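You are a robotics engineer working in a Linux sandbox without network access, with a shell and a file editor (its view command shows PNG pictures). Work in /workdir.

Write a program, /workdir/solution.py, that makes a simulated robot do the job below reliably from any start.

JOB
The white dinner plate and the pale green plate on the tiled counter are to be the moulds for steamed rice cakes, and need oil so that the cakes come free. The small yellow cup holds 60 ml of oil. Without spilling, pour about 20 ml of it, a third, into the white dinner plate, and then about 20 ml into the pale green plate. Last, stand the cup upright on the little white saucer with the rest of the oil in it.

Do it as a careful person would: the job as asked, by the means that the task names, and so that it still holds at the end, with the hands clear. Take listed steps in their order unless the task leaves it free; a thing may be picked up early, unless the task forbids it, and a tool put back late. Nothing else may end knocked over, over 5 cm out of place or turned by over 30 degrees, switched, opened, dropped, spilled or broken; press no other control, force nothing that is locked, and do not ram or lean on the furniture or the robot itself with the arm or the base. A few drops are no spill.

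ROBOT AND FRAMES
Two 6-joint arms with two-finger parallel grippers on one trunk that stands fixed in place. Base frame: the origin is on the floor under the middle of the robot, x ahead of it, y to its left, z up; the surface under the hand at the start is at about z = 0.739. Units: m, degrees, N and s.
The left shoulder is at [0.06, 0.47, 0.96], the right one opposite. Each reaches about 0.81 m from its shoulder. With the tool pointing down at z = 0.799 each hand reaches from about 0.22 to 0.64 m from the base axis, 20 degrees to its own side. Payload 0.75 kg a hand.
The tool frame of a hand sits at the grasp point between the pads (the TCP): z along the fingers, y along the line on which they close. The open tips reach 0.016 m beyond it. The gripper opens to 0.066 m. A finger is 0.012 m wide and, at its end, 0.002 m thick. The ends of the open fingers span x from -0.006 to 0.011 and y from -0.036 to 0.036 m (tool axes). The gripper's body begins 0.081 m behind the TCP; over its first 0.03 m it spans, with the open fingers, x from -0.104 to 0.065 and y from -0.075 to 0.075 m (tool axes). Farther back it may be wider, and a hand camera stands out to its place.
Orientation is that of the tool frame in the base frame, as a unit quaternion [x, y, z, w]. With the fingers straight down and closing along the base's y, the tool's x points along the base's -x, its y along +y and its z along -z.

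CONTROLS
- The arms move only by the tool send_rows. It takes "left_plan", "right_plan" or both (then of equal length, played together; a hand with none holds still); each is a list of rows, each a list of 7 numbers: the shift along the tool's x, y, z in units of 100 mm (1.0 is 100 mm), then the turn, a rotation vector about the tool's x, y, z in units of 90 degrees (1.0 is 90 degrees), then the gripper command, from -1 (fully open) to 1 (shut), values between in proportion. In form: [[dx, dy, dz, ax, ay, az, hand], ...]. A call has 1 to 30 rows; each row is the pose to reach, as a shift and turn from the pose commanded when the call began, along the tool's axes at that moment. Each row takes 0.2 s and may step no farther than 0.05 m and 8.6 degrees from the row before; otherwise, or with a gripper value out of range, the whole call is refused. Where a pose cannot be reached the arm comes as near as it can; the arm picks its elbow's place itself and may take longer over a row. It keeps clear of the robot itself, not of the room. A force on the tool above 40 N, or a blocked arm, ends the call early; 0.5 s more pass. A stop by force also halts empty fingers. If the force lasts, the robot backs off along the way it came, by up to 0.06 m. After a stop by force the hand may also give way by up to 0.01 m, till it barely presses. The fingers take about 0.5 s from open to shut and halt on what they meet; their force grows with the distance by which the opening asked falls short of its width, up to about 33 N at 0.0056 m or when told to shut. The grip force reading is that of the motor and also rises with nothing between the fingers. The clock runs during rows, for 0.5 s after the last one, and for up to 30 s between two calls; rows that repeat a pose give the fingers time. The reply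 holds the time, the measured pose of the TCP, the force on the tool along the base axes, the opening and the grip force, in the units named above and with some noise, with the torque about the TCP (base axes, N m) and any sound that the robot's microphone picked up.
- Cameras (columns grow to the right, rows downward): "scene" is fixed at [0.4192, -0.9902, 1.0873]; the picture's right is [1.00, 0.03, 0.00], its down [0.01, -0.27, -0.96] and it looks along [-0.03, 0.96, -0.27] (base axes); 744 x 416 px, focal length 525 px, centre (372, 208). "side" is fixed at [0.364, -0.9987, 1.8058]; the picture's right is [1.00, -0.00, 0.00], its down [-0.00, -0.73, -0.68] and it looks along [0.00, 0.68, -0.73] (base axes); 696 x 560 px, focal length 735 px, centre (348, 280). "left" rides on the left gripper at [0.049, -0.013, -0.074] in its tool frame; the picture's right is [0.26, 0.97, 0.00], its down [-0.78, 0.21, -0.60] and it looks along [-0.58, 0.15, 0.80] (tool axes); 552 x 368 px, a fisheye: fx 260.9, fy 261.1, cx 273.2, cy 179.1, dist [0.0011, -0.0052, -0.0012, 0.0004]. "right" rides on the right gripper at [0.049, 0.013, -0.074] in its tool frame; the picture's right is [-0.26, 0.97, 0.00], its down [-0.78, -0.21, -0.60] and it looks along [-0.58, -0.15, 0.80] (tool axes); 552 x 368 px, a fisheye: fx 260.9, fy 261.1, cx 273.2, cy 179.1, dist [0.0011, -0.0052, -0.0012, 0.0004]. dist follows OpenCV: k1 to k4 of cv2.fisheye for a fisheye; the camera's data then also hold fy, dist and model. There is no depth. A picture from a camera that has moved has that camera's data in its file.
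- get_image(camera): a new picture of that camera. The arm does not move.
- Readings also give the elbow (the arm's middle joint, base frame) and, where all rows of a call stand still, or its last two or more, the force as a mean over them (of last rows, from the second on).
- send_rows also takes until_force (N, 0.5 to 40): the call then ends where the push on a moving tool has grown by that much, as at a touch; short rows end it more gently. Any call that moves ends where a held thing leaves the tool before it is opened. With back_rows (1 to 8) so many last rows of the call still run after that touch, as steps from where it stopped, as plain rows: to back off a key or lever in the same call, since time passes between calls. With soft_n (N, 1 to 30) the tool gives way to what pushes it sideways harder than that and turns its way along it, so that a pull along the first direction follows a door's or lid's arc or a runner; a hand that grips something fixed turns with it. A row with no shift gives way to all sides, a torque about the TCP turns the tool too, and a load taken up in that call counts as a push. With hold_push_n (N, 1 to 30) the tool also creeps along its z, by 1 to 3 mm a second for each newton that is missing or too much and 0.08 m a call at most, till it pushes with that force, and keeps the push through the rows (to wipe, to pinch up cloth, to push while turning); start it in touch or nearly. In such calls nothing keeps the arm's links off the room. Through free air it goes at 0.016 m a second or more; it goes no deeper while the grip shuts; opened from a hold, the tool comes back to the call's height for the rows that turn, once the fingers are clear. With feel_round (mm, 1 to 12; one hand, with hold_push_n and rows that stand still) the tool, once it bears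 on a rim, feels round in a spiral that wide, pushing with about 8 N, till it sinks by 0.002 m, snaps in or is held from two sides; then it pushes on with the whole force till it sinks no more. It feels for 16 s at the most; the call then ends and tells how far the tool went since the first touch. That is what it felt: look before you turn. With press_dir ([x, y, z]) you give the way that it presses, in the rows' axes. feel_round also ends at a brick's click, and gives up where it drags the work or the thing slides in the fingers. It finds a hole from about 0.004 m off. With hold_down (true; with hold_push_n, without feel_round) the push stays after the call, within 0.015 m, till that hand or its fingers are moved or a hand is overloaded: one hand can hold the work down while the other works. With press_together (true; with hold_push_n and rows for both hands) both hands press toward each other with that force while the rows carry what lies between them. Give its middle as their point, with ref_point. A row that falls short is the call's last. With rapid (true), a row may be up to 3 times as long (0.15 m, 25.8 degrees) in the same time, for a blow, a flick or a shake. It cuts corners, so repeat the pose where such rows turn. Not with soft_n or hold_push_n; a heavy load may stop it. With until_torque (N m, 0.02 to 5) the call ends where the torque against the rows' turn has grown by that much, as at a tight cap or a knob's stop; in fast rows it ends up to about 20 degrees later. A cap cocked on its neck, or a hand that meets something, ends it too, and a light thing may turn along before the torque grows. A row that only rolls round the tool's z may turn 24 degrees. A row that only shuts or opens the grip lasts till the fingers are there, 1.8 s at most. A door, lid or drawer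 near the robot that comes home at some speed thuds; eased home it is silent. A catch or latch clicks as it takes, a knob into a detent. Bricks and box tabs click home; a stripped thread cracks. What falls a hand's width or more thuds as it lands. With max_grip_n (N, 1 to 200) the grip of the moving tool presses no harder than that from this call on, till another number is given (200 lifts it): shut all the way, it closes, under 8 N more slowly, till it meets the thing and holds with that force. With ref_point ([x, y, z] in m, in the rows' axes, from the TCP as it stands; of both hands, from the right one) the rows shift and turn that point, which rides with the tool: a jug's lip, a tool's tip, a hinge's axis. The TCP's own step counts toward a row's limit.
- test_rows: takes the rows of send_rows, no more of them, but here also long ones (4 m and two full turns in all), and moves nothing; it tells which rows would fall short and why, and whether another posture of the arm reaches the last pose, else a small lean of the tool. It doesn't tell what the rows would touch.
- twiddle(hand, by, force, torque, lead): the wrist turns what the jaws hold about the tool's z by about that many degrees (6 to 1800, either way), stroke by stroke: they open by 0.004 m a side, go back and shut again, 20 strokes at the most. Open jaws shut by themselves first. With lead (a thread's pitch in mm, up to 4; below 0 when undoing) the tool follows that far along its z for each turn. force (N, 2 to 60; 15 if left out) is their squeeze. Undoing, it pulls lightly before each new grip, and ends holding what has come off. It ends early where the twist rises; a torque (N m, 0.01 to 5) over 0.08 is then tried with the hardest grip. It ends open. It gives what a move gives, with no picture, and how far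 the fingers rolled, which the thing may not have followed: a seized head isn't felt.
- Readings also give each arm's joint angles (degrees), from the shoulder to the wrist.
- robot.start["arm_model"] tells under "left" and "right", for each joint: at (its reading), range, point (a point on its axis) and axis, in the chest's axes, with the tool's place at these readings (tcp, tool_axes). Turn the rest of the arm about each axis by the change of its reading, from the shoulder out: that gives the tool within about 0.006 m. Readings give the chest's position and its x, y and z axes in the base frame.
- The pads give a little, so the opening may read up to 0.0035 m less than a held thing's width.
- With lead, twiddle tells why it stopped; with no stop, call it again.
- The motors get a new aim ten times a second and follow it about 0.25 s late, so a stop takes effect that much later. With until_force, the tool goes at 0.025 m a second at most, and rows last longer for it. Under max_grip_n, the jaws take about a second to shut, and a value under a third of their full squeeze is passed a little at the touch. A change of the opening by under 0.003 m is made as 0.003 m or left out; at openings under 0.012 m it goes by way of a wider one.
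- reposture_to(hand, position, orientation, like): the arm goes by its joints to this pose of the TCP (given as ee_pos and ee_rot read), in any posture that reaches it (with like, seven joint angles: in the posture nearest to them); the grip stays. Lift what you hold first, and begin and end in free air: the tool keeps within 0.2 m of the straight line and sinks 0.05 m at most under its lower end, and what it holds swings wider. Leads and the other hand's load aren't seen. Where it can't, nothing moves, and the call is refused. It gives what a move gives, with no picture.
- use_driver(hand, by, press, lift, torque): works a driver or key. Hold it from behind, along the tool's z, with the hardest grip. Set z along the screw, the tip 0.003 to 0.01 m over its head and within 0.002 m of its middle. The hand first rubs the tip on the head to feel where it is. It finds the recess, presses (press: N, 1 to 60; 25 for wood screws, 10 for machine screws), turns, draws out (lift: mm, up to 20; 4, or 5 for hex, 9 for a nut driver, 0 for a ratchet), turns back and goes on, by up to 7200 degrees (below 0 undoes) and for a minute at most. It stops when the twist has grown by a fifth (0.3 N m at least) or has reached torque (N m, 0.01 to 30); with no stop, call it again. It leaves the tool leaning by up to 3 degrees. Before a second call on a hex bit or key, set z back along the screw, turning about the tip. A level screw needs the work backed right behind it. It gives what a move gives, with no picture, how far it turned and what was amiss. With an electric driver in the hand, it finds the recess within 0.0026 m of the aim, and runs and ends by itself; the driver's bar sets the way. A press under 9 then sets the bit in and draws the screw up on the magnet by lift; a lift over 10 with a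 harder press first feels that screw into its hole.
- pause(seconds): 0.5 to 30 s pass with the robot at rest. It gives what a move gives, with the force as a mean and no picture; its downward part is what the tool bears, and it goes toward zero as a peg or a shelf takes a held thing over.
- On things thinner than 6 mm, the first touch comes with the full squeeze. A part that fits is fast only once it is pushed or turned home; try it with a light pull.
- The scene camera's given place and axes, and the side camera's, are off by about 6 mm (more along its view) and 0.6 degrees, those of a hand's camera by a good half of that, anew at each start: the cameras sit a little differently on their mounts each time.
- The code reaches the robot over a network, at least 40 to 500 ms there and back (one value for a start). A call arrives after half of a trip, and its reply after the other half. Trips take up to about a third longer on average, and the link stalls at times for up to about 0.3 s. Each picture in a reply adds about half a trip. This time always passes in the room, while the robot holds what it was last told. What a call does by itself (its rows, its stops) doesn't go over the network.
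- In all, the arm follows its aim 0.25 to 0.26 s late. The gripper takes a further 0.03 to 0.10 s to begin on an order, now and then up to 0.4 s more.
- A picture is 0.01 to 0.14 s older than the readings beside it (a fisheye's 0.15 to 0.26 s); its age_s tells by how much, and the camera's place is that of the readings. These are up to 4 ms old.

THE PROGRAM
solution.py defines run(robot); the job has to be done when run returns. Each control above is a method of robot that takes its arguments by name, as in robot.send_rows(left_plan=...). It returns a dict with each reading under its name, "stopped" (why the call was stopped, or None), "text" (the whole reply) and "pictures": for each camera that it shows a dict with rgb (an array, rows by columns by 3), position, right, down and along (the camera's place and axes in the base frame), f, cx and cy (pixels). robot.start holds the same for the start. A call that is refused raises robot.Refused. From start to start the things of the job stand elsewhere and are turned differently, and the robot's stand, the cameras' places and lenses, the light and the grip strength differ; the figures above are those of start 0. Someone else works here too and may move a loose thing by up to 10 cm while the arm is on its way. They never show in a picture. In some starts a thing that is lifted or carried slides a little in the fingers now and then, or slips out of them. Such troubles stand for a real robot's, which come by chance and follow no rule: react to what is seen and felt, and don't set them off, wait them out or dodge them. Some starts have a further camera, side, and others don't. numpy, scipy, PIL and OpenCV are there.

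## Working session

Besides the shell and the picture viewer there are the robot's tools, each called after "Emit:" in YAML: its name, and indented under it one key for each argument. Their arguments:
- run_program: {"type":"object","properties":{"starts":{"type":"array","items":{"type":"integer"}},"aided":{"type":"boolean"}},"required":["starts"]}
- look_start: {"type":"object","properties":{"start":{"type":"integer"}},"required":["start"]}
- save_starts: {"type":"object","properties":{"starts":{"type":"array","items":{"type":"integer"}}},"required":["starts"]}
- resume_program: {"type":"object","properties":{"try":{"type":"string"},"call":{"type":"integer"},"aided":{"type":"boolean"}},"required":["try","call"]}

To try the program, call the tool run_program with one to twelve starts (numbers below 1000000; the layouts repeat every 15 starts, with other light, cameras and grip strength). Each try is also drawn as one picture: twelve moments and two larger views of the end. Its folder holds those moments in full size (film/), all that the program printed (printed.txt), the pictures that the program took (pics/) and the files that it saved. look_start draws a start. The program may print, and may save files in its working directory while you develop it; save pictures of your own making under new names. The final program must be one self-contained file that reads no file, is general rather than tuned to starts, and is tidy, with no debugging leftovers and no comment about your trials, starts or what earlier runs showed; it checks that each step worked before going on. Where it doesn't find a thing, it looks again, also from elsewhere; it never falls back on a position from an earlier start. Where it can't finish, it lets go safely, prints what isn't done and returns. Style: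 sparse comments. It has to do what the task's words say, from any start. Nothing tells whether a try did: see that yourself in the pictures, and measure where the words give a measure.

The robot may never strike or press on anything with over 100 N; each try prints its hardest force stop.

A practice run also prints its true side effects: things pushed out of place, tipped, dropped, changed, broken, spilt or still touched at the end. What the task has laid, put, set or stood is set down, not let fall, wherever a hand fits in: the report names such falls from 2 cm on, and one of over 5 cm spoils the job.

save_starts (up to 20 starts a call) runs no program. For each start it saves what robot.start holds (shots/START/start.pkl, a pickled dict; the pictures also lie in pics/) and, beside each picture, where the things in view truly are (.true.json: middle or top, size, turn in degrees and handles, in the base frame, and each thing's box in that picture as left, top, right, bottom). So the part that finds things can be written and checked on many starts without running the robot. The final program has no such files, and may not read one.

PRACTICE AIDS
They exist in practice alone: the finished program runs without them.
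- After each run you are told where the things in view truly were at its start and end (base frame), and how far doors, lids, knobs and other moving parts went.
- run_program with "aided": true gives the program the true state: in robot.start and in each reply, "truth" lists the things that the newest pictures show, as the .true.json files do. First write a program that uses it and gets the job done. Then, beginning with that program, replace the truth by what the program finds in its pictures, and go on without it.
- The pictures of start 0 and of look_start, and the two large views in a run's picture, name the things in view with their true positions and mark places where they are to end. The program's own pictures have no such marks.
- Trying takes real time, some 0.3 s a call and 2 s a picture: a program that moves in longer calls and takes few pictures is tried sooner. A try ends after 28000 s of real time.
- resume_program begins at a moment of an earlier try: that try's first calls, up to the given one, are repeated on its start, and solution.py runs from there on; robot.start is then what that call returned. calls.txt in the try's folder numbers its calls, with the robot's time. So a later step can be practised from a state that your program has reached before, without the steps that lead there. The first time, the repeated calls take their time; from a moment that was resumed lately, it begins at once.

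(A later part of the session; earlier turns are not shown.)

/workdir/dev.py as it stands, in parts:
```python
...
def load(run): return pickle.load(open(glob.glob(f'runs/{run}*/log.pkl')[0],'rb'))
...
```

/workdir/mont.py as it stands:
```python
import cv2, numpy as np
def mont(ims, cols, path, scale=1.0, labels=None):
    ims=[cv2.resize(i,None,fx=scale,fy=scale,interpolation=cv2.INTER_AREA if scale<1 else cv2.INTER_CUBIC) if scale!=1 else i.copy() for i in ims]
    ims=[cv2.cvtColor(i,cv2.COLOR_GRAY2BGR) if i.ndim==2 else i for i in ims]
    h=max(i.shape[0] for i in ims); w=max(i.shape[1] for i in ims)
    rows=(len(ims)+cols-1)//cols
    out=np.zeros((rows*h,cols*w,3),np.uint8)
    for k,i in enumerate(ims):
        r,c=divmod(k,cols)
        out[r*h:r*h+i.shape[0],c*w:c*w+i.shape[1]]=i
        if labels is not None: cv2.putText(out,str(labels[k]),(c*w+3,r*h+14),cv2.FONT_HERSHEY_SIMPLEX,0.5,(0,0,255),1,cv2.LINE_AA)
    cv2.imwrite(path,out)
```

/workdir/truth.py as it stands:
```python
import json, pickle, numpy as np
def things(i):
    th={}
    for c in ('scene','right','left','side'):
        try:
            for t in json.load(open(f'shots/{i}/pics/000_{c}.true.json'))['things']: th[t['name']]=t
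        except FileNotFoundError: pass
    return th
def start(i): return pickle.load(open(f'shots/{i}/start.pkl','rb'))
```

```bash
cd /workdir && cat src/i_job.py
```

```text
FACINGS = np.arange(-180, 180, 10) * DEG
LEANS = np.array([-25, -18, -12, -6, 0, 4, 8, 12, 16, 20, 24, 28, 32, 36, 40, 45]) * DEG
OFFSETS = np.concatenate([np.arange(-40, 41, 10), np.arange(140, 221, 10)]) * DEG
# Places of the right hand from which to look: position, bearing of the view, lean. The first is its rest.
LOOKOUTS = [((0.38, -0.37, 1.04), 80, -10), ((0.34, -0.22, 1.00), 55, -10), ((0.33, -0.12, 1.00), 0, 0),
            ((0.44, -0.05, 1.00), 85, -10), ((0.32, -0.22, 0.98), -15, 5)]


def lean_of(hold):
    return np.arctan2(-hold[1][0], -hold[1][2])


def grasp_cost(lean, offsets, goal):
    """How ill a grasp suits its use; offsets are those of the handle from the tool's x."""
    behind = np.cos(offsets) < 0
    askew = np.abs(wrap(offsets + np.pi * behind))
    if goal in PLATES:
        barred = behind | (askew > 52 * DEG) | (not -14 * DEG < lean < 16 * DEG)
        return np.where(barred, np.inf, 0.3 * (askew / (40 * DEG)) ** 2 + 0.3 * ((lean - 3 * DEG) / (10 * DEG)) ** 2)
    under_hand = (behind == (lean < 0)) & (abs(lean) > 14 * DEG)
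    return np.where(under_hand, 0.6, 0.25) * (askew / (40 * DEG)) ** 4 + 0.5 * (lean / (30 * DEG)) ** 2


class Job:
    def __init__(self, robot):
        self.robot = robot
        self.chart = Chart()
        self.arms = [Arm(robot, side, self.chart.errors(side)) for side in ("right", "left")]
        self.unchecked_mounts = set(self.arms)
        self.overviews = []
        self.handle = None
        self.oil = self.share = None
        self.poured = dict.fromkeys(PLATES, 0.0)
        self.tilt_error = dict.fromkeys(self.arms, 0.0)

    def holder(self):
        return next((arm for arm in self.arms if arm.hold is not None), None)

    def look(self, arm, picture=None):
        view = arm.look(picture)
        self.chart.drift(arm.side)
        if arm in self.unchecked_mounts and arm.grip < 0 and self.chart.enter_fingertips(view):
            self.unchecked_mounts.remove(arm)
        return view

    def sight_dish(self, view, name):
        """Find a dish, near its last place if it has one; gives the middle of its rim."""
        known, place = name in self.chart.known, self.chart.place(name)
        regions = [(place, (0.025, 0.025), 2), (place, (0.14, 0.14), 2)] if known else [((0.5, 0), (0.22, 0.44), 4)]
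        fits = [fit_dish(view, name, middle) for region in regions for middle in dish_candidates(view, name, *region)]
        for dish in sorted(fits, key=lambda dish: -dish["seen"] * dish["fits"] ** 4):
            if is_dish(dish, known and np.linalg.norm(dish["middle"] - place) < 0.035):
                middle = self.chart.enter_point(view, name, dish["middle"], dish["cover"])
                if middle is not None:
                    return middle
        return None

    def sight_cup(self, view):
        """Find the cup where it stands, and its handle; gives the middle of its rim."""
        guesses = yellow_places(view)[:2]
        if "cup" in self.chart.known and np.linalg.norm(self.chart.place("cup") - view.position) < 0.25:
            guesses.insert(0, self.chart.place("cup"))
        for guess in guesses:
            cup = track_cup(view, (guess, UP), 0.024)
            if not is_cup(cup) or angle_between(cup["axis"], UP) > 15 * DEG:
                continue
            votes, outward = handle_votes(view, cup)
            ray, axis = cup["middle"] - view.position, cup["axis"] @ view.axes
            middle, distance = ray @ view.axes, np.linalg.norm(ray)
            if self.chart.enter_point(view, "cup", cup["middle"], (0.6 * distance ** 2) ** 2 * np.outer(ray, ray)) is None:
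                continue
            if distance < 0.25 and self.chart.heights["cup"] < COUNTER + CUP_HEIGHT + 0.001:
                self.chart.enter_up(view, view.axes @ axis, 2 * DEG)
            if self.handle is not None:
                votes = votes + np.maximum(outward @ heading(self.handle), 0) ** 30
            if votes.max() > 2 or distance < 0.25:
                self.handle = bearing(outward[votes.argmax()])
            return view.position + view.axes @ middle
        return None

    def glimpse_cup(self, view):
        """Place the cup by its colour alone; tells whether it shows."""
        places = yellow_places(view)
        if places and ("cup" not in self.chart.known or np.linalg.norm(places[0] - self.chart.place("cup")) > 0.04):
            self.chart.put("cup", places[0])
        return bool(places)

    def overview(self, arm, names, picture=None):
        """Take a picture and give those of the things that it shows."""
        view = self.look(arm, picture)
        self.overviews.append(view)
        found = {name for name in DISHES if name in names and self.sight_dish(view, name) is not None}
        if "cup" in names and (self.sight_cup(view) is not None or self.glimpse_cup(view)):
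            found.add("cup")
        return found

    def go_to_lookout(self, arm, number):
        position, towards, lean = LOOKOUTS[number]
        mirror = 1 if arm.side == "right" else -1
        place = np.array(position) * (1, mirror, 1)
        if number or not arm.parked:
            arm.move(stance(hold_at(lean * DEG), place, mirror * towards * DEG + np.pi))
        arm.parked = number == 0

    def park(self, arm):
        if arm.hold is None:
            self.go_to_lookout(arm, 0)

    def make_room(self, arm):
        self.park(self.arms[arm is self.arms[0]])

    def search(self, names):
        """Look from one place after another, with the free hands, till these things are seen."""
        missing = set(names)
        free = [arm for arm in self.arms if arm.hold is None]
        if self.holder():
            self.stand_aside(self.holder())
        for number in range(len(LOOKOUTS)):
            for arm in free:
                self.make_room(arm)
                self.go_to_lookout(arm, number)
                missing -= self.overview(arm, missing)
                if not missing:
                    return
            self.chart.known -= missing
        raise Unfinished(f"the {' and the '.join(sorted(missing))} could not be found")

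    def stand_aside(self, arm):
        """Carry the cup to the arm's own side of the counter."""
        place = arm.linkage.shoulder * (1, 0.85, 0) + (0.35, 0, COUNTER + CUP_HEIGHT + 1.5 * CARRY)
        strain = arm.strain(*stance(arm.hold, place, FACINGS)) - 0.1 * np.cos(FACINGS - arm.facing())
        arm.move(stance(arm.hold, place, FACINGS[strain.argmin()]))

    def survey(self):
        for arm in self.arms:
            self.overview(arm, THINGS, self.robot.start["pictures"].get(arm.side))
        for arm in self.arms:
            self.park(arm)
        for arm in self.arms:
            self.overview(arm, THINGS)
        if len(self.chart.known) < len(THINGS):
            self.search(set(THINGS) - self.chart.known)

    def spots(self):
        """Places on the bare counter where the cup may stand, and how near each is to trouble."""
        for view in self.overviews:
            view.arm.aim(view)
        front = counter_front(self.overviews[:6])
        x, y = np.meshgrid(np.arange(0.3, 0.505, 0.015), np.arange(-0.18, 0.185, 0.015))
        places = np.column_stack([x.ravel(), y.ravel(), np.full(x.size, COUNTER + CUP_HEIGHT)])
        room = np.minimum(self.clearance(places) - 0.045, places[:, 0] - front - 0.045)
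        return places[room > 0], 2 * np.clip(1 - room[room > 0] / 0.035, 0, 1) ** 2

    def clearance(self, points):
        return np.min([np.linalg.norm((points - self.chart.place(name))[..., :2], axis=-1) - radius
                       for name, (radius, _) in DISHES.items()], 0)

    def seat(self):
        """Where the rim of the cup will be on the saucer."""
        return flat(self.chart.place("saucer")) + (COUNTER + SAUCER_FLOOR + CUP_HEIGHT) * UP

    def goal_costs(self, arm, hold, goal):
        """For each facing, the cost of using this hold at a dish."""
        if goal == "saucer":
            return arm.effort(hold, self.seat(), FACINGS)
        plate = self.chart.place(goal)
        strain = np.max([arm.strain(*pouring(hold, plate, FACINGS, tilt * DEG)) for tilt in range(0, 70, 8)], 0)
        # The hand comes down low beside the plate; the front and middle of the counter have room for it.
        hand = plate - 0.15 * heading(FACINGS)
        return strain + np.sum(np.clip((np.abs(hand[:, :2]) - (0.41, abs(plate[1]))) / (0.06, 0.12), 0, None) ** 2, 1)

    def grasp_costs(self, arm, places, handles, goal, onward):
        """Costs by lean, place and offset of taking the cup there; onward(hold) is the cost of what follows."""
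        costs = np.full((len(LEANS), len(places), len(OFFSETS)), np.inf)
        for row, lean in zip(costs, LEANS):
            cost = grasp_cost(lean, OFFSETS, goal)
            if np.isfinite(cost.min()):
                cost = cost + onward(hold_at(lean))
            if np.isfinite(cost.min()):
                row[:] = cost + arm.effort(hold_at(lean), places[:, None], handles[:, None] - OFFSETS)
        return costs

    def direct_costs(self, arm, places, handles, goal):
        return self.grasp_costs(arm, places, handles, goal, lambda hold: self.goal_costs(arm, hold, goal).min())

    def gap(self, places):
        """How far places are from the farther shoulder."""
        return np.max([np.linalg.norm((places - arm.linkage.shoulder)[:, :2], axis=1) for arm in self.arms], 0)

    def plan_grasp(self, goal):
        """The arm, hold and facing for the cup: one that serves the goal, or else one to bring it nearer."""
        place = self.chart.place("cup")[None]
        handle = np.array([np.pi if self.handle is None else self.handle])
        spots, risk = self.spots()
        between = spots[np.argsort(self.gap(spots) + 0.02 * risk)[:12], None]
        costs = np.array([[self.direct_costs(arm, place, handle, goal),
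                           2.5 + self.grasp_costs(arm, place, handle, None,
                                                  lambda hold: arm.effort(hold, between, FACINGS).min(initial=np.inf))]
                          for arm in self.arms])
        if not np.isfinite(costs.min()):
            raise Unfinished("the cup is out of reach")
        number, _, lean, _, offset = np.unravel_index(costs.argmin(), costs.shape)
        return self.arms[number], hold_at(LEANS[lean]), handle[0] - OFFSETS[offset]

    def plan_spot(self, arm, goal):
        """Where and how to set the cup down so that a hand can take it again for the goal."""
        spots, risk = self.spots()
        handles = FACINGS + arm.offset
        crowded = self.clearance(spots[:, None] + 0.058 * heading(handles)) < 0.02
        costs = np.where(crowded, np.inf, arm.effort(arm.hold, spots[:, None], FACINGS) + risk[:, None])
        costs += 0.05 * (1 - np.cos(FACINGS - arm.facing()))
        spot, facing = np.nonzero(np.isfinite(costs))
        if len(spot) == 0:
            raise Unfinished("there is no room on the counter for the cup")
        onward = 10 + 50 * self.gap(spots[spot])
        for taker in self.arms if goal else ():
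            onward = np.minimum(onward, self.direct_costs(taker, spots[spot], handles[facing], goal).min((0, 2)))
        best = np.argmin(costs[spot, facing] + onward)
        return spots[spot[best]], FACINGS[facing[best]]

    def take(self, goal):
        """Get the cup into a hand that can bring it to this dish, by way of the counter where need be."""
        for _ in range(8):
            if not any(np.isfinite(self.goal_costs(arm, hold_at(lean), goal).min() + grasp_cost(lean, 0.0, goal))
                       for arm in self.arms for lean in LEANS):
                raise Unfinished(f"the {goal} is out of reach")
            arm = self.holder()
            if arm is None:
                self.pick_up(goal)
            elif np.isfinite(self.goal_costs(arm, arm.hold, goal).min() + grasp_cost(lean_of(arm.hold), arm.offset, goal)):
                return arm
            else:
                self.put_aside(arm, goal)
        raise Unfinished(f"no hand could take the cup for the {goal}")

    def pick_up(self, goal):
        for _ in range(6):
            arm, hold, facing = self.plan_grasp(goal)
            place = planned = self.chart.place("cup")
            offset = None if self.handle is None else self.handle - facing
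            self.make_room(arm)
            for height in (0.10, 0.05):
                arm.move(backed_off(stance(hold, place + 0.3 * (height - 0.05) * heading(facing), facing), height))
                view = self.look(arm)
                place = self.sight_cup(view)
                if (place is None or offset is None or np.linalg.norm(place - planned) > 0.03
                        or abs(wrap(self.handle - facing - offset)) > 11 * DEG
                        or not np.isfinite(arm.effort(hold, place, facing))):
                    break
            else:
                return self.close_on(arm, hold, place, facing)
            if height < 0.10:
                arm.move(backed_off(arm.pose(), 0.05))
            if place is None and not (self.glimpse_cup(view) and np.linalg.norm(self.chart.place("cup") - planned) > 0.04):
                self.search(["cup"])
        raise Upset("the cup would not stay in sight")

    def close_on(self, arm, hold, place, facing):
        arm.settle(stance(hold, place, facing), 0.0025, 0.06)
        position, axes = arm.pose()
        seen = self.cup_in_hand(self.look(arm), ((place - position) @ axes, UP @ axes))
        if seen is not None and np.any(np.abs(seen[0] - hold[0]) > (0.006, 0.007, 0.009)):
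            raise Upset("the cup is not between the fingers")
        arm.set_grip(1, max_grip_n=3)
        arm.set_grip(1, max_grip_n=30)
        if not 0.044 < arm.width < 0.054:
            raise Upset("the fingers missed the cup")
        middle = (place - position) @ axes if seen is None else seen[0]
        arm.hold, arm.offset = (middle * (1, 0, 1), UP @ arm.pose()[1]), wrap(self.handle - facing)
        arm.settle(stance(arm.hold, place + CARRY * UP, facing), 0.007, 0.07)
        self.watch(arm)

    def cup_in_hand(self, view, hold):
        """The cup's pose in the tool frame, sought near a guess."""
        position, axes = view.tool
        cup = track_cup(view, (position + axes @ hold[0], axes @ hold[1]), 0.012)
        return ((cup["middle"] - position) @ axes, cup["axis"] @ axes) if is_cup(cup) else None

    def watch(self, arm):
        """Take a picture, and see how the cup now sits in the fingers."""
        view = self.look(arm)
        seen = self.cup_in_hand(view, arm.hold)
        if seen is not None:
            slid = np.linalg.norm(seen[0] - arm.hold[0]) > 0.003 or angle_between(seen[1], arm.hold[1]) > 4 * DEG
            share = 1.0 if slid else 0.4
            arm.hold = tuple(old + share * (new - old) for old, new in zip(arm.hold, seen))
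            arm.hold = arm.hold[0], unit(arm.hold[1])
            arm.aim(view)
        return view

    def put_aside(self, arm, goal):
        self.make_room(arm)
        self.overview(self.arms[arm is self.arms[0]], DISHES)
        for _ in range(3):
            place, facing = self.plan_spot(arm, goal)
            arm.move(stance(arm.hold, place + CARRY * UP, facing))
            view = self.watch(arm)
            for name in DISHES:
                self.sight_dish(view, name)
            if self.clearance(place) > 0.036:
                return self.set_down(arm, place, facing)
        raise Upset("the dishes leave no room for the cup")

    def set_down(self, arm, place, facing):
        """Lower the cup till it bears, let go and draw back."""
        arm.settle(stance(arm.hold, place + 0.008 * UP, facing), 0.003, 0.05)
        for depth in np.arange(0.006, 0.03, 0.005):
            goal = stance(arm.hold, place - depth * UP, facing)
            arm.move(goal, 0.02, learn=False)
            if arm.pose()[0][2] - goal[0][2] > 0.0045:
                break
        else:
            raise Upset("the cup met nothing to stand on")
        arm.relax()
        position, axes = arm.pose()
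        self.chart.put("cup", position + axes @ arm.hold[0])
        self.chart.heights["cup"] = place[2]
        self.handle = facing + arm.offset
        self.let_go(arm)

    def let_go(self, arm):
        arm.hold = None
        arm.set_grip(-1)
        position, axes = arm.pose()
        if position[2] < COUNTER + 0.12:
            arm.move(backed_off((position, axes), 0.085), 0.1)

    def gauge(self, arm):
        """The oil in the held cup, in millilitres, or None."""
        readings = []
        for _ in range(4):
            view = self.watch(arm)
            position, axes = view.tool
            level = oil_level(view, {"middle": position + axes @ arm.hold[0], "axis": axes @ arm.hold[1]})
            if level is not None:
                self.chart.enter_up(view, level["up"], 2 * DEG)
                readings.append(oil_under(level["depth"]))
            if len(readings) > 1 and abs(readings[-1] - readings[-2]) < 1.5:
                return np.mean(readings[-2:])
        return np.median(readings) if readings else None

    def come_over(self, dish):
        """Bring the cup over a dish that is seen to be there; gives the arm, its facing and the dish's middle."""
        stayed = False
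        for _ in range(4):
            arm = self.take(dish)
            self.make_room(arm)
            costs = self.goal_costs(arm, arm.hold, dish) + 0.05 * (1 - np.cos(FACINGS - arm.facing()))
            facing, planned = FACINGS[costs.argmin()], self.chart.place(dish)
            arm.move(pouring(arm.hold, planned, facing, 0.0) if dish in PLATES
                     else stance(arm.hold, self.seat() + CARRY * UP, facing))
            middle = self.sight_dish(self.watch(arm), dish)
            if middle is None and stayed:
                return arm, facing, planned
            if middle is None:
                self.search([dish])
                stayed = np.linalg.norm(self.chart.place(dish) - planned) < 0.015
            elif np.linalg.norm(flat(middle - planned)) < 0.02:
                return arm, facing, middle
        raise Unfinished(f"the {dish} would not stay in sight")

    def tip(self, arm, plate, facing, tilt):
        """Tip the cup over a plate, let the oil run, and set it upright again."""
        onset = min(tilt_leaving(self.oil) - 3 * DEG, tilt - 3 * DEG)
        times = np.cumsum([0, onset / (20 * DEG), (tilt - onset) / (10 * DEG)])
        tilts = np.interp(ramp(times[-1], 0.5) * times[-1], times, (0, onset, tilt))
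        arm.follow([pouring(arm.hold, plate, facing, angle) for angle in tilts])
        arm.wait(3.0)
        arm.follow([pouring(arm.hold, plate, facing, tilt * (1 - share)) for share in ramp(tilt / (28 * DEG), 0.5)])
        arm.wait(1.0)

    def pour(self, plate):
        for _ in range(5):
            arm, facing, _ = self.come_over(plate)
            if self.oil is None:
                self.oil = self.gauge(arm) or 60.0
                self.share = (20 + self.oil / 3) / 2
            owed = self.share - self.poured[plate]
            aim = self.oil - owed + (0.3 if self.poured[plate] else 2.0)
            self.tip(arm, self.chart.place(plate), facing, tilt_leaving(aim) + self.tilt_error[arm])
            left = self.gauge(arm) or aim
            self.tilt_error[arm] += np.clip(tilt_leaving(aim) - tilt_leaving(left), -6 * DEG, 6 * DEG)
            self.poured[plate] += self.oil - left
            self.oil = left
            if self.poured[plate] > self.share - 1.8:
                return
        raise Unfinished(f"too little oil ran into the {plate}")

    def stand_on_saucer(self):
        arm, facing, middle = self.come_over("saucer")
        self.set_down(arm, flat(middle) + self.seat()[2] * UP, facing)
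        place = self.sight_cup(self.look(arm))
        if place is None or np.linalg.norm(flat(place - middle)) > 0.015:
            raise Upset("the cup does not stand on the saucer")

    def regain(self):
        """After a mishap, bring the hands to where a step can begin."""
        for arm in self.arms:
            if arm.hold is not None:
                position, axes = arm.pose()
                place = position + axes @ arm.hold[0]
                arm.move(stance(arm.hold, flat(place) + max(place[2], COUNTER + CUP_HEIGHT + CARRY) * UP, arm.facing()))
            elif not arm.parked:
                self.let_go(arm)

    def persist(self, step, *arguments):
        for attempt in range(5):
            try:
                if attempt:
                    self.regain()
                return step(*arguments)
            except Upset as upset:
                trouble = upset
        raise Unfinished(str(trouble))

    def withdraw(self):
        """Leave the cup standing and take both hands away."""
        if self.holder():
            self.regain()
            self.put_aside(self.holder(), None)
        for arm in self.arms:
            self.park(arm)


def run(robot):
    job = Job(robot)
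    steps = [("finding the things", job.survey), ("oil in the dinner plate", job.pour, "dinner plate"),
             ("oil in the green plate", job.pour, "green plate"), ("the cup on the saucer", job.stand_on_saucer)]
    try:
        while steps:
            job.persist(*steps[0][1:])
            steps.pop(0)
    except (Unfinished, robot.Refused) as trouble:
        print(f"Not done: {', '.join(step[0] for step in steps)}. Reason: {trouble}.")
    try:
        job.persist(job.withdraw)
    except (Unfinished, robot.Refused) as trouble:
        print(f"The hands could not be taken clear: {trouble}.")
```

```bash
cd /workdir && cat devlog.py rl.py dev.py tr.sh build.sh; ls runs; ls runs/008_start6; cat runs/008_start6/printed.txt | head -40
```

```text
# ---- development logging ----
import pickle, time as _time, traceback as _tb, sys as _sys
_LOG, _OUT, _S = [], [], {"truth": {}, "n": 0, "calls": 0, "t": 0, "pic": {}}
_TN = {'dinner plate': 'dinner plate', 'green plate': 'cake plate', 'saucer': 'dipping saucer', 'cup': 'small cup'}
def _r(a, k=1000, d=1): return str(np.round(np.asarray(a, float) * k, d).tolist()).replace(',', '')
def _say(*a): _OUT.append(f"{_S['calls']:3d} {_S['t']:6.1f} " + ' '.join(str(x) for x in a))
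def _true(name):
    t = _S["truth"].get(_TN[name])
    if t is None: return None
    return np.array([*t['centre'][:2], t['centre'][2] + 0.0275 if name == 'cup' else COUNTER + DISHES[name][1]])
class _Robot:
    def __init__(s, r):
        s.r = r; s.start = r.start; s.Refused = r.Refused; s.note(r.start)
    def note(s, r):
        for t in r.get('truth', []): _S["truth"][t['name']] = t
        _S['t'] = r.get('t', _S['t'])
    def __getattr__(s, name):
        def call(**kw):
            t = _time.time(); r = getattr(s.r, name)(**kw); _S['calls'] += 1; s.note(r)
            if name == 'get_image': _S['n'] += 1
            _LOG.append(dict(kind='call', name=name, call=_S['calls'], kw=kw, real=_time.time() - t,
                             reply={k: v for k, v in r.items() if k not in ('pictures', 'text')}))
            odd = {k: v for k, v in r.items() if v is not None and not k.startswith(('left_', 'right_', 'chest', 'truth', 'text', 'pictures', 'taken', 'left joints', 'right joints')) and k != 't'}
            if odd: _say('!!', name, str(odd)[:400])
            return r
        return call
def _wrap(cls, name, after=None, before=None):
    f = getattr(cls, name) if cls else globals()[name]
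    def g(*a, **k):
        if before: before(*a, **k)
        try: r = f(*a, **k)
        except (Upset, Unfinished) as e:
            if not getattr(e, 'told', 0): e.told = 1; _say('EXC', name, repr(e))
            raise
        if after: after(r, *a, **k)
        return r
    setattr(cls, name, g) if cls else globals().__setitem__(name, g)
def _follow(r, arm, poses, learn=True):
    p, R = arm.pose(); g = arm.within_reach(*poses[-1])
    _say(f'  move {arm.side} n={len(poses)} to', _r(g[0], d=0), 'err', _r(p - g[0]), _r(rotvec_of(R @ g[1].T), 1 / DEG), 'q', _r(arm.q, 1 / DEG, 0), 'lead', _r(arm.command - arm.q, 1 / DEG), 'w', arm.width)
    _LOG.append(dict(kind='move', call=_S['calls'], side=arm.side, path=np.array([arm.joints(*arm.within_reach(*x)) for x in poses]), q=arm.q.copy(), command=arm.command.copy(), loaded=arm.hold is not None, learn=learn))
_wrap(Arm, 'follow', _follow)
def _look(view, arm, picture=None):
    view.n = 0 if picture else _S['n']
    t = _S['truth'].get('small cup')
    _say(f'pic {view.n} {arm.side}', _sys._getframe(3).f_code.co_name, t and (t['centre'], t['yaw'], t.get('tilt')))
    _LOG.append(dict(kind='look', n=view.n, call=_S['calls'], side=arm.side, q=view.q, errors=arm.errors.copy(), mount=arm.mount, gain=arm.gain, hold=arm.hold, truth=dict(_S['truth']),
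                     places={n: _S['job'].chart.place(n) for n in _S['job'].chart.known} if 'job' in _S else {}))
_wrap(Arm, 'look', _look)
def _point(r, chart, view, name, point, doubt):
    doubt = np.sqrt(np.trace(doubt)) * 1e3
    t = _true(name)
    _say(f'    {name} seen', _r(point, d=0), 'REJECTED' if r is None else _r(r, d=0), '' if t is None else f'raw err {_r(point - t, d=0)} err {_r((point if r is None else r) - t, d=0)} map {_r((chart.place(name) - t)[:2], d=0)}', f'sd {doubt:.1f}', 'dq', _r(view.arm.errors[:6], 1 / DEG))
def _before_point(chart, view, name, point, doubt):
    _LOG.append(dict(kind='point', n=view.n, side=view.arm.side, q=view.q, name=name, local=(point - view.position) @ view.axes, doubt=doubt, true=_true(name), loaded=view.arm.hold is not None))
_wrap(Chart, 'enter_point', _point, _before_point)
_wrap(Chart, 'enter_up', lambda r, chart, view, up, doubt: _say('    up', _r(up[:2], 1 / DEG), r, 'dq', _r(view.arm.errors[:6], 1 / DEG)),
      lambda chart, view, up, doubt: _LOG.append(dict(kind='up', n=view.n, side=view.arm.side, q=view.q, local=up @ view.axes, loaded=view.arm.hold is not None)))
_wrap(Chart, 'enter_fingertips', lambda r, chart, view: _say('    tips', r, _r(view.arm.errors[6:9])))
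_wrap(Chart, 'put', lambda r, chart, name, place: _say('    put', name, _r(place, d=0)))
_wrap(Job, 'cup_in_hand', lambda r, job, view, hold: _say('    in hand', r and (_r(r[0]), _r(r[1][:2], 1 / DEG)), 'guess', _r(hold[0]), _r(hold[1][:2], 1 / DEG)))
_wrap(None, 'oil_level', lambda r, view, cup: _say('    level', r and (f"{r['depth'] * 1e3:.1f}", f"{oil_under(r['depth']):.1f} ml", int(r['support']))))
_wrap(Job, 'sight_cup', lambda r, job, view: _say('    cup', r is not None, 'handle', job.handle is not None and round(wrap(job.handle) / DEG)))
_wrap(Job, 'plan_grasp', lambda r, job, goal: _say('PLAN grasp', goal, r[0].side, 'lean', round(lean_of(r[1]) / DEG), 'facing', round(wrap(r[2]) / DEG), 'handle', job.handle is not None and round(wrap(job.handle) / DEG)))
_wrap(Job, 'plan_spot', lambda r, job, arm, goal: _say('PLAN spot', goal, _r(r[0], d=0), round(r[1] / DEG), 'front', _r(counter_front(job.overviews[:6]), d=0)))
_wrap(Job, 'tip', None, lambda job, arm, plate, facing, tilt: _say('TIP', arm.side, f'facing {facing / DEG:.0f} tilt {tilt / DEG:.1f} oil {job.oil:.1f} err {job.tilt_error[arm] / DEG:.1f}'))
_wrap(Job, 'pour', lambda r, job, plate: _say('POURED', job.poured, job.oil))
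_wrap(Job, 'search', None, lambda job, names: _say('SEARCH', names))
_wrap(Job, 'set_down', None, lambda job, arm, place, facing: _say('SET DOWN', _r(place, d=0)))
_wrap(Job, 'close_on', None, lambda job, arm, hold, place, facing: _say('CLOSE ON', _r(place, d=0)))
_wrap(Job, 'come_over'); _wrap(Job, 'persist'); _wrap(Job, 'take')
_wrap(Job, '__init__', lambda r, job, robot: _S.__setitem__('job', job))
_run = run
def run(robot):
    t = _time.time()
    try: _run(_Robot(robot))
    except Exception: _say(_tb.format_exc()); print(_tb.format_exc()[-600:])
    finally:
        _say('END', f'real {_time.time() - t:.0f}')
        job = _S['job']
        print('poured', {k: round(float(v), 1) for k, v in job.poured.items()}, 'left', job.oil and round(float(job.oil), 1), f"t {_S['t']} real {_time.time() - t:.0f}", [l[11:90] for l in _OUT if 'EXC' in l or 'SEARCH' in l or '!!' in l][:5])
        open('trace.txt', 'w').write('\n'.join(_OUT) + '\n'); pickle.dump(_LOG, open('log.pkl', 'wb'))
from dev import *
from PIL import Image
class Run:
    def __init__(s,name):
        s.dir=(glob.glob(f'runs/{name}') or glob.glob(f'runs/{name}*'))[0]; s.log=pickle.load(open(s.dir+'/log.pkl','rb'))
        s.start=int(s.dir.split('start')[1])
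        s.files=sorted(f for f in glob.glob(s.dir+'/pics/*.png') if not f.split('/')[-1].startswith('000_'))
        s.looks=[e for e in s.log if e['kind']=='look']
        s.K={h:Linkage(start(0)['arm_model'][h],np.array([0,0,.96])) for h in('left','right')}
    def entry(s,n,side=None): return next(e for e in s.looks if e['n']==n and side in(None,e['side']))
    def picture(s,e):
        f=f"{s.dir}/pics/000_{e['side']}.png" if e['n']==0 else s.files[e['n']-1]
        p=json.load(open(f[:-4]+'.json')); p['rgb']=np.array(Image.open(f).convert('RGB')); return p
    def view(s,e,errors=None):
        if not isinstance(e,dict): e=s.entry(e)
        a=Arm.__new__(Arm); a.side=e['side']; a.errors=(e['errors'] if errors is None else errors).copy(); a.linkage=s.K[a.side]; a.mount=e['mount']; a.gain=e['gain']; a.hold=e['hold']
        v=a.look(s.picture(e)); v.e=e; v.n=e['n']; return v
def true_place(e,name):
    t=e['truth'].get({**TN,'cup':'small cup'}[name])
    return None if t is None else np.array([*t['centre'][:2],t['centre'][2]+.0275 if name=='cup' else COUNTER+DISHES[name][1]])
if __name__=='__main__':
    import sys
    r=Run(sys.argv[1]); idx=eval(sys.argv[2]); cols=int(sys.argv[3]); sc=float(sys.argv[4])
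    E=[e for n in idx for e in r.looks if e['n']==n]
    ims=[np.ascontiguousarray(r.picture(e)['rgb'][:,:,::-1]) for e in E]
    if len(sys.argv)>5: c=eval(sys.argv[5]); ims=[i[c[1]:c[3],c[0]:c[2]] for i in ims]
    mont(ims,cols,'v/m.png',sc,[f"{e['n']} {e['side']}" for e in E])
import glob,pickle,json,time
for f in sorted(glob.glob('src/[a-z]_*.py')): exec(compile(open(f).read(),f,'exec'))
from truth import things,start
from mont import mont
TN={'dinner plate':'dinner plate','green plate':'cake plate','saucer':'dipping saucer'}
def load(run): return pickle.load(open(glob.glob(f'runs/{run}*/log.pkl')[0],'rb'))
def bgr(v): return np.clip(v.rgb,0,255).astype(np.uint8)[:,:,::-1].copy()
def dots(im,uv,col,sc=1,off=(0,0)):
    for p in uv:
        p=(np.asarray(p)-off+0.5)*sc-0.5
        if np.all(np.abs(p)<5000): cv2.circle(im,(int(p[0]*16),int(p[1]*16)),10,col,-1,cv2.LINE_AA,4)
np.set_printoptions(precision=3,suppress=True,linewidth=170)
#!/bin/bash
# tr.sh run start from to : compact trace
awk -v a=$3 -v b=$4 '$1>=a && $1<=b' runs/$1_start$2/trace.txt | grep -v '    up \|tips' | sed 's/\.0\b//g; s/  */ /g; s/np.float64//g' | cut -c1-${5:-170}
#!/bin/bash
# build.sh [final | extra files...]
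cd /workdir
if [ "$1" = final ]; then cat src/*.py > solution.py; else cat src/*.py "$@" devlog.py > solution.py; fi
python3 -m py_compile solution.py && wc -l solution.py
002_start0
003_start0
004_start0
005_start1
005_start12
005_start8
006_start2
007_start1
008_start1
008_start2
008_start6
008_start8
calls.txt
film
film.png
log.pkl
pics
printed.txt
solution.py
trace.txt
Not done: the cup on the saucer. Reason: the cup is out of reach.
poured {'dinner plate': 23.1, 'green plate': 16.9} left 11.6 t 288.7 real 1328 ["!! send_rows {'stopped': 'stopped in row 8 (left hand): the held thing left the", "EXC follow Upset('the cup slipped out of the fingers')", "!! send_rows {'stopped': 'stopped in row 12 (left hand): the held thing left th", "EXC follow Upset('the cup slipped out of the fingers')", "EXC close_on Upset('the cup is not between the fingers')"]
```

```bash
cd /workdir && sed -n 1,110p runs/008_start6/trace.txt | cut -c1-220
```

```text
  0    0.0 pic 0 right overview ([0.534, 0.099, 0.767], 161.0, 0)
  0    0.0     tips True [-0.5 -0.5 2.4]
  0    0.0     put dinner plate [493.0 -198.0 757.0]
  0    0.0     dinner plate seen [493.0 -198.0 757.0] [495.0 -198.0 759.0] raw err [5.0 5.0 -3.0] err [7.0 5.0 -0.0] map [7.0 5.0] sd 5.2 dq [0.0 0.1 -0.1 -0.2 -0.0 0.0]
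  0    0.0     cup False handle False
  0    0.0 pic 0 left overview ([0.534, 0.099, 0.767], 161.0, 0)
  0    0.0     tips True [-0.4 1.7 2.5]
  0    0.0     dinner plate seen [493.0 -202.0 758.0] [495.0 -201.0 758.0] raw err [5.0 1.0 -2.0] err [7.0 2.0 -1.0] map [6.0 3.0] sd 19.4 dq [0.0 0.0 -0.0 0.1 -0.0 -0.1]
  0    0.0     put green plate [424.0 288.0 763.0]
  0    0.0     green plate seen [424.0 288.0 763.0] [424.0 288.0 762.0] raw err [14.0 1.0 1.0] err [14.0 1.0 0.0] map [14.0 1.0] sd 4.7 dq [0.1 -0.0 0.0 -0.0 -0.1 -0.1]
  0    0.0     put saucer [675.0 117.0 773.0]
  0    0.0     saucer seen [675.0 117.0 773.0] [670.0 118.0 769.0] raw err [9.0 -2.0 13.0] err [4.0 -1.0 8.0] map [12.0 -2.0] sd 17.9 dq [0.2 -0.1 0.1 -0.5 0.3 -0.4]
  0    0.0     cup False handle False
  1    5.0   move right n=14 to [380.0 -370.0 1022.0] err [0.8 1.0 -3.3] [0.5 0.0 0.2] q [22.0 79.0 88.0 -8.0 86.0 -57.0] lead [-0.0 1.0 0.0 -0.7 0.3 0.1] w 0.066
  2    8.6   move left n=14 to [380.0 370.0 1022.0] err [1.0 -0.1 -3.0] [0.1 0.4 0.3] q [-22.0 79.0 87.0 9.0 87.0 57.0] lead [0.0 1.3 0.5 0.4 -0.3 0.4] w 0.066
  3    8.6 pic 1 right overview ([0.534, 0.099, 0.767], 161.0, 0)
  3    8.6     dinner plate seen [497.0 -202.0 760.0] [489.0 -202.0 759.0] raw err [9.0 1.0 0.0] err [1.0 1.0 -0.0] map [0.0 2.0] sd 4.9 dq [0.1 0.4 -0.1 0.1 1.0 -0.6]
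  3    8.6     saucer seen [680.0 145.0 754.0] [689.0 134.0 750.0] raw err [14.0 26.0 -6.0] err [23.0 15.0 -11.0] map [12.0 -4.0] sd 22.5 dq [-0.2 0.3 -0.1 -0.4 1.2 -0.0]
  3    8.6     put cup [555.0 80.0 799.0]
  3    8.6     cup seen [555.0 80.0 799.0] [555.0 80.0 799.0] raw err [21.0 -19.0 5.0] err [21.0 -19.0 5.0] map [25.0 -10.0] sd 131.9 dq [-0.2 0.3 -0.1 -0.4 1.2 0.0]
  3    8.6     cup True handle False
  4    8.6 pic 2 left overview ([0.534, 0.099, 0.767], 161.0, 0)
  4    8.6     dinner plate seen [492.0 -210.0 748.0] [492.0 -213.0 755.0] raw err [4.0 -7.0 -11.0] err [4.0 -10.0 -4.0] map [3.0 -7.0] sd 14.1 dq [0.4 0.2 -0.1 -1.7 0.6 -0.6]
  4    8.6     green plate seen [415.0 284.0 759.0] [413.0 286.0 760.0] raw err [5.0 -3.0 -2.0] err [3.0 -1.0 -1.0] map [2.0 -1.0] sd 4.9 dq [0.6 0.3 -0.1 -1.7 1.0 -0.4]
  4    8.6     saucer seen [667.0 120.0 771.0] [665.0 121.0 769.0] raw err [1.0 1.0 10.0] err [-1.0 2.0 8.0] map [5.0 -4.0] sd 22.8 dq [0.7 0.3 -0.1 -1.8 1.1 -0.3]
  4    8.6     cup seen [564.0 72.0 779.0] [564.0 72.0 779.0] raw err [30.0 -27.0 -15.0] err [30.0 -27.0 -15.0] map [20.0 -11.0] sd 76.7 dq [0.6 0.3 -0.1 -1.8 1.1 -0.3]
  4    8.6     cup True handle False
  4    8.6 PLAN grasp dinner plate left lean 20 facing 160 handle False
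  5   13.3   move left n=12 to [506.0 105.0 876.0] err [1.7 -1.4 0.9] [-0.1 -0.1 -0.2] q [-42.0 41.0 60.0 11.0 52.0 -26.0] lead [-0.2 -0.2 0.3 0.5 -0.6 -0.6] w 0.066
  6   13.3 pic 3 left pick_up ([0.534, 0.099, 0.767], 161.0, 0)
  6   13.3     cup seen [549.0 88.0 801.0] [550.0 90.0 797.0] raw err [15.0 -11.0 6.0] err [16.0 -9.0 2.0] map [17.0 -10.0] sd 3.0 dq [0.9 -0.3 -0.3 -2.1 1.1 0.1]
  6   13.3     up [-0.9 -0.1] True dq [0.9 -0.2 -0.3 -2.1 1.2 0.0]
  6   13.3     cup True handle 162
  6   13.3 PLAN grasp dinner plate left lean 16 facing 152 handle 162
  7   15.3   move left n=4 to [512.0 110.0 876.0] err [-1.0 0.5 0.5] [-0.2 0.5 0.2] q [-40.0 40.0 56.0 5.0 57.0 -13.0] lead [-0.0 -0.4 -0.1 0.2 -0.2 0.2] w 0.066
  8   15.3 pic 4 left pick_up ([0.534, 0.099, 0.767], 161.0, 0)
  8   15.3     cup seen [549.0 90.0 796.0] [549.0 90.0 795.0] raw err [15.0 -9.0 2.0] err [15.0 -9.0 1.0] map [16.0 -9.0] sd 3.2 dq [0.9 -0.3 -0.3 -2.2 1.1 0.1]
  8   15.3     up [-1.0 -0.1] True dq [0.9 -0.3 -0.3 -2.2 1.2 0.1]
  8   15.3     cup True handle 162
  9   17.3   move left n=4 to [536.0 97.0 827.0] err [-0.4 0.5 -0.3] [0.3 0.1 -0.1] q [-40.0 30.0 48.0 6.0 56.0 -13.0] lead [0.1 -0.3 0.1 0.3 -0.8 0.2] w 0.066
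 10   17.3 pic 5 left pick_up ([0.534, 0.099, 0.767], 161.0, 0)
 10   17.3     cup seen [548.0 91.0 796.0] [548.0 91.0 795.0] raw err [14.0 -8.0 1.0] err [14.0 -8.0 0.0] map [15.0 -8.0] sd 1.0 dq [0.9 -0.4 -0.3 -2.3 1.2 0.1]
 10   17.3     up [0.0 -0.2] True dq [0.9 -0.4 -0.3 -2.3 1.2 0.1]
 10   17.3     cup True handle 162
 10   17.3 CLOSE ON [548.0 91.0 795.0]
 11   19.9   move left n=7 to [548.0 91.0 777.0] err [-0.2 -0.4 -1.0] [0.3 0.1 -0.1] q [-40.0 22.0 43.0 6.0 53.0 -13.0] lead [0.1 -0.0 0.5 0.1 -1.0 0.2] w 0.066
 12   19.9 pic 6 left close_on ([0.534, 0.099, 0.767], 161.0, 0)
 12   19.9     in hand ('[-4.0 0.4 -17.8]', '[-15.7 0.2]') guess [-5.1 0.5 -18.3] [-15.6 0.2]
 15   28.0 !! send_rows {'stopped': 'stopped in row 8 (left hand): the held thing left the tool; the commanded pose is now the measured one', 'stopped in row 8 (left hand)': 'the held thing left the tool; the commanded p
 15   28.0 EXC follow Upset('the cup slipped out of the fingers')
 17   31.9   move left n=7 to [527.0 104.0 904.0] err [1.1 0.7 -0.7] [-0.3 -0.4 -0.1] q [-40.0 38.0 48.0 6.0 62.0 -12.0] lead [-0.3 1.4 -0.2 0.1 0.9 -0.3] w 0.0658
 17   31.9 PLAN grasp dinner plate left lean 16 facing 152 handle 162
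 18   33.3   move left n=3 to [510.0 111.0 876.0] err [1.6 -2.4 1.2] [-0.6 -0.9 0.0] q [-41.0 40.0 57.0 6.0 55.0 -14.0] lead [-0.1 1.3 -0.1 -0.2 0.3 -0.1] w 0.0658
 19   33.3 pic 7 left pick_up ([0.561, 0.086, 0.767], 152.0, 0)
 19   33.3     put cup [576.0 74.0 790.0]
 19   33.3     cup seen [576.0 74.0 790.0] [577.0 73.0 791.0] raw err [15.0 -12.0 -4.0] err [16.0 -13.0 -3.0] map [14.0 -12.0] sd 4.8 dq [0.9 -0.3 -0.3 -2.2 1.2 0.1]
 19   33.3     up [3.0 2.2] True dq [0.9 -0.4 -0.4 -2.0 1.0 0.2]
 19   33.3     cup True handle 150
 19   33.3 PLAN grasp dinner plate left lean 28 facing 150 handle 150
 20   35.3   move left n=4 to [517.0 108.0 876.0] err [2.0 -0.9 1.1] [-0.3 -0.6 -0.0] q [-41.0 45.0 69.0 10.0 37.0 -15.0] lead [-0.1 1.3 0.0 0.0 0.1 0.1] w 0.0658
 21   35.3 pic 8 left pick_up ([0.561, 0.086, 0.767], 152.0, 0)
 21   35.3     cup seen [576.0 75.0 797.0] [575.0 75.0 796.0] raw err [15.0 -11.0 2.0] err [14.0 -11.0 1.0] map [15.0 -12.0] sd 3.9 dq [0.9 -0.4 -0.3 -2.0 1.1 0.2]
 21   35.3     up [-0.5 -0.6] True dq [0.9 -0.4 -0.3 -2.1 1.1 0.2]
 21   35.3     cup True handle 153
 22   37.3   move left n=4 to [552.0 88.0 828.0] err [-1.4 1.6 3.7] [-0.1 -0.3 0.0] q [-40.0 34.0 59.0 9.0 37.0 -14.0] lead [0.0 -1.1 -0.8 -0.3 0.7 0.4] w 0.0658
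 23   37.3 pic 9 left pick_up ([0.561, 0.086, 0.767], 152.0, 0)
 23   37.3     cup seen [574.0 75.0 795.0] [574.0 75.0 794.0] raw err [13.0 -11.0 0.0] err [13.0 -11.0 -0.0] map [14.0 -11.0] sd 1.3 dq [0.9 -0.4 -0.3 -2.1 1.1 0.2]
 23   37.3     up [-0.4 -0.1] True dq [0.9 -0.4 -0.3 -2.1 1.1 0.1]
 23   37.3     cup True handle 153
 23   37.3 CLOSE ON [574.0 75.0 794.0]
 24   40.1   move left n=8 to [574.0 75.0 776.0] err [-1.6 -0.6 2.3] [0.1 0.1 0.1] q [-40.0 23.0 48.0 9.0 37.0 -13.0] lead [0.2 -0.8 -0.2 -0.3 0.1 0.6] w 0.0658
 25   41.2   move left n=2 to [574.0 75.0 776.0] err [0.5 -0.3 1.9] [0.0 -0.1 -0.3] q [-40.0 23.0 47.0 9.0 37.0 -13.0] lead [0.2 -0.8 -0.1 -0.2 -0.4 0.0] w 0.0658
 26   41.2 pic 10 left close_on ([0.561, 0.086, 0.767], 152.0, 0)
 26   41.2     in hand ('[-5.0 -0.0 -14.7]', '[-27.0 -0.2]') guess [-7.1 -0.0 -14.5] [-27.0 0.1]
 29   47.7   move left n=7 to [576.0 74.0 821.0] err [-0.6 2.0 0.6] [0.3 0.3 -0.2] q [-39.0 27.0 47.0 8.0 41.0 -12.0] lead [-0.1 2.1 -0.3 0.0 -0.0 0.0] w 0.0486
 30   47.7 pic 11 left watch ([0.56, 0.088, 0.81], 152.0, 0)
 30   47.7     in hand ('[-1.6 -0.9 -15.9]', '[-26.6 -0.9]') guess [-5.0 -0.0 -14.7] [-27.5 -0.1]
 31   47.7 pic 12 right overview ([0.56, 0.087, 0.811], 152.0, 0)
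 31   47.7     dinner plate seen [485.0 -206.0 757.0] [485.0 -206.0 757.0] raw err [-3.0 -3.0 -3.0] err [-3.0 -3.0 -2.0] map [-4.0 -4.0] sd 4.9 dq [0.1 0.4 -0.1 -0.0 1.8 -0.3]
 31   47.7     green plate seen [408.0 299.0 750.0] [409.0 299.0 752.0] raw err [-2.0 12.0 -12.0] err [-1.0 12.0 -9.0] map [-2.0 -2.0] sd 21.8 dq [-0.1 0.4 -0.1 0.2 1.9 -0.4]
 31   47.7     saucer seen [651.0 100.0 779.0] [650.0 99.0 777.0] raw err [-15.0 -19.0 19.0] err [-16.0 -20.0 16.0] map [-2.0 -4.0] sd 25.1 dq [-0.1 0.3 -0.2 0.3 2.2 -0.4]
 31   47.7 PLAN spot dinner plate [420.0 -45.0 794.0] 150 front 340.0
 32   52.3 !! send_rows {'stopped': 'stopped in row 12 (left hand): the held thing left the tool; the commanded pose is now the measured one', 'stopped in row 12 (left hand)': 'the held thing left the tool; the commanded
 32   52.3 EXC follow Upset('the cup slipped out of the fingers')
 34   56.3   move left n=8 to [399.0 -14.0 908.0] err [0.8 -0.4 0.2] [-0.1 0.1 -0.2] q [-60.0 44.0 61.0 19.0 48.0 -37.0] lead [-0.3 1.4 0.3 0.2 0.2 -0.5] w 0.066
 34   56.3 PLAN grasp dinner plate left lean 24 facing 143 handle 153
 35   58.7   move left n=8 to [526.0 110.0 876.0] err [-1.4 -0.3 2.4] [-0.6 0.3 -0.5] q [-38.0 43.0 63.0 1.0 44.0 0.0] lead [-0.2 -1.1 -0.6 1.1 0.3 -0.7] w 0.066
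 36   58.7 pic 13 left pick_up ([0.473, -0.028, 0.767], 132.0, 0)
 36   58.7     put cup [481.0 -46.0 791.0]
 36   58.7     cup seen [481.0 -46.0 791.0] [481.0 -46.0 792.0] raw err [8.0 -18.0 -3.0] err [8.0 -18.0 -3.0] map [8.0 -16.0] sd 7.7 dq [0.8 -0.3 -0.3 -2.2 1.2 0.1]
 36   58.7     up [2.0 -2.7] True dq [0.8 -0.3 -0.2 -2.2 0.9 0.1]
 36   58.7     cup True handle 129
 36   58.7 PLAN grasp dinner plate right lean 12 facing 169 handle 129
 37   62.2   move left n=11 to [380.0 370.0 1022.0] err [1.9 -0.0 -0.1] [-1.1 0.2 -0.3] q [-22.0 80.0 88.0 10.0 86.0 58.0] lead [-0.8 0.9 0.4 1.3 0.6 -1.0] w 0.066
 38   65.9   move right n=15 to [446.0 -38.0 876.0] err [1.5 0.8 -4.5] [-0.3 0.4 -0.1] q [52.0 29.0 38.0 -11.0 74.0 65.0] lead [0.3 0.6 0.9 -0.6 -0.4 0.3] w 0.066
 39   65.9 pic 14 right pick_up ([0.473, -0.028, 0.767], 132.0, 0)
 39   65.9     cup seen [479.0 -43.0 800.0] [480.0 -44.0 796.0] raw err [6.0 -15.0 5.0] err [7.0 -16.0 1.0] map [8.0 -16.0] sd 2.6 dq [-0.4 -0.1 -0.3 0.4 2.0 -0.7]
 39   65.9     up [-0.1 0.1] True dq [-0.4 -0.1 -0.3 0.4 2.0 -0.7]
 39   65.9     cup True handle 129
 40   67.9   move right n=4 to [470.0 -42.0 828.0] err [-0.4 1.0 -4.4] [-0.5 0.3 -0.2] q [50.0 24.0 36.0 -12.0 71.0 65.0] lead [-0.2 0.9 1.2 -0.4 -0.9 -0.3] w 0.066
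 41   67.9 pic 15 right pick_up ([0.473, -0.028, 0.767], 132.0, 0)
 41   67.9     cup seen [480.0 -44.0 797.0] [480.0 -44.0 795.0] raw err [7.0 -16.0 3.0] err [7.0 -16.0 1.0] map [8.0 -16.0] sd 0.9 dq [-0.5 -0.3 -0.4 0.5 1.9 -0.8]
 41   67.9     up [0.5 0.6] True dq [-0.5 -0.3 -0.3 0.5 1.7 -0.8]
 41   67.9     cup True handle 129
 41   67.9 CLOSE ON [481.0 -44.0 795.0]
 42   70.5   move right n=7 to [481.0 -44.0 777.0] err [0.5 0.8 -2.0] [-0.2 0.0 0.4] q [49.0 19.0 35.0 -12.0 66.0 64.0] lead [-0.2 0.7 1.0 -0.4 -0.7 0.1] w 0.066
 43   70.5 pic 16 right close_on ([0.473, -0.028, 0.767], 132.0, 0)
 43   70.5     in hand ('[-3.4 -0.6 -19.1]', '[-12.0 -0.1]') guess [-3.8 -1.0 -19.7] [-11.9 -0.2]
 46   77.1   move right n=8 to [481.0 -44.0 818.0] err [-2.3 0.9 -11.0] [-0.2 1.2 0.0] q [49.0 21.0 33.0 -10.0 71.0 63.0] lead [-0.0 4.0 1.2 -0.6 -0.4 0.1] w 0.0494
 47   78.9   move right n=5 to [481.0 -44.0 818.0] err [2.0 2.5 -2.9] [0.3 -0.0 -0.1] q [49.0 21.0 32.0 -11.0 71.0 63.0] lead [0.0 3.8 1.7 -0.8 -0.8 0.2] w 0.0494
```

```bash
cd /workdir && sed -n 10,36p runs/008_start6/calls.txt | cut -c1-200; python3 - <<'E'
from dev import *
L=load('008_start6')
for e in L:
    if e['kind']=='call' and e['call'] in (12,13,14,15,16,27,28,29,30,32,33):
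        r=e['reply']; t=[x for x in r.get('truth',[]) if x['name']=='small cup']
        print(e['call'],e['name'],{k:v for k,v in e['kw'].items() if 'plan' not in k},r.get('t'),r.get('left_ee_pos'),r.get('left_grip_width'),r.get('left_grasp_force'),r.get('left_ft_force'),t and (t[0]['centre'],t[0].get('tilt')))
        if e['call'] in (15,32): print({k:v for k,v in r.items() if not k.startswith(('left_','right_','chest','truth'))}); print(len(e['kw']['left_plan']))
E
```

```text
10 17.5 s get_image
11 19.9 s send_rows
12 20.1 s get_image
13 23.3 s send_rows
14 24.7 s send_rows
15 28.0 s send_rows
16 29.8 s send_rows
17 31.9 s send_rows
18 33.3 s send_rows
19 33.5 s get_image
20 35.3 s send_rows
21 35.5 s get_image
22 37.3 s send_rows
23 37.5 s get_image
24 40.1 s send_rows
25 41.2 s send_rows
26 41.4 s get_image
27 44.2 s send_rows
28 45.5 s send_rows
29 47.7 s send_rows
30 47.9 s get_image
31 48.4 s get_image
32 52.3 s send_rows
33 54.0 s send_rows
34 56.3 s send_rows
35 58.7 s send_rows
36 58.9 s get_image
12 get_image {'camera': 'left'} None None None None None ([0.534, 0.099, 0.767], 0)
13 send_rows {'max_grip_n': 3} 23.3 [0.5502, 0.0846, 0.7791] 0.0499 3.8 [-1.9, 1.1, 3.2] ([0.534, 0.099, 0.767], 0)
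14 send_rows {'max_grip_n': 30} 24.7 [0.5502, 0.0846, 0.7791] 0.0494 31.2 [-2.0, 1.1, 4.7] ([0.534, 0.099, 0.767], 0)
15 send_rows {} 28.0 [0.5495, 0.0866, 0.824] 0.0 25.0 [-12.4, 10.8, -2.2] ([0.561, 0.087, 0.767], 0)
{'stopped': 'stopped in row 8 (left hand): the held thing left the tool; the commanded pose is now the measured one', 't': 28.0, "left joints allow a turn about the tool's z of": [180.0, -160.0], 'stopped in row 8 (left hand)': 'the held thing left the tool; the commanded pose is now the measured one'}
8
16 send_rows {} 29.8 [0.5495, 0.0869, 0.8227] 0.0658 0.2 [11.4, -9.8, -0.3] ([0.561, 0.087, 0.767], 0)
27 send_rows {'max_grip_n': 3} 44.2 [0.5755, 0.0673, 0.784] 0.0491 3.9 [-3.6, 2.9, 3.9] ([0.561, 0.087, 0.767], 0)
28 send_rows {'max_grip_n': 30} 45.5 [0.5756, 0.0672, 0.7841] 0.0486 30.7 [-8.4, 8.3, 2.9] ([0.561, 0.087, 0.767], 0)
29 send_rows {} 47.7 [0.5747, 0.0694, 0.8266] 0.0486 30.7 [3.1, -0.9, -10.6] ([0.559, 0.088, 0.809], 0)
30 get_image {'camera': 'left'} None None None None None ([0.56, 0.088, 0.81], 0)
32 send_rows {} 52.3 [0.4359, -0.0436, 0.8289] 0.0 25.3 [6.5, -11.8, 0.0] ([0.473, -0.028, 0.767], 0)
{'stopped': 'stopped in row 12 (left hand): the held thing left the tool; the commanded pose is now the measured one', 't': 52.3, "left joints allow a turn about the tool's z of": [210.0, -140.0], 'stopped in row 12 (left hand)': 'the held thing left the tool; the commanded pose is now the measured one'}
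13
33 send_rows {} 54.0 [0.4358, -0.0434, 0.8287] 0.066 0.0 [5.8, -10.6, -1.3] ([0.473, -0.028, 0.767], 0)
```

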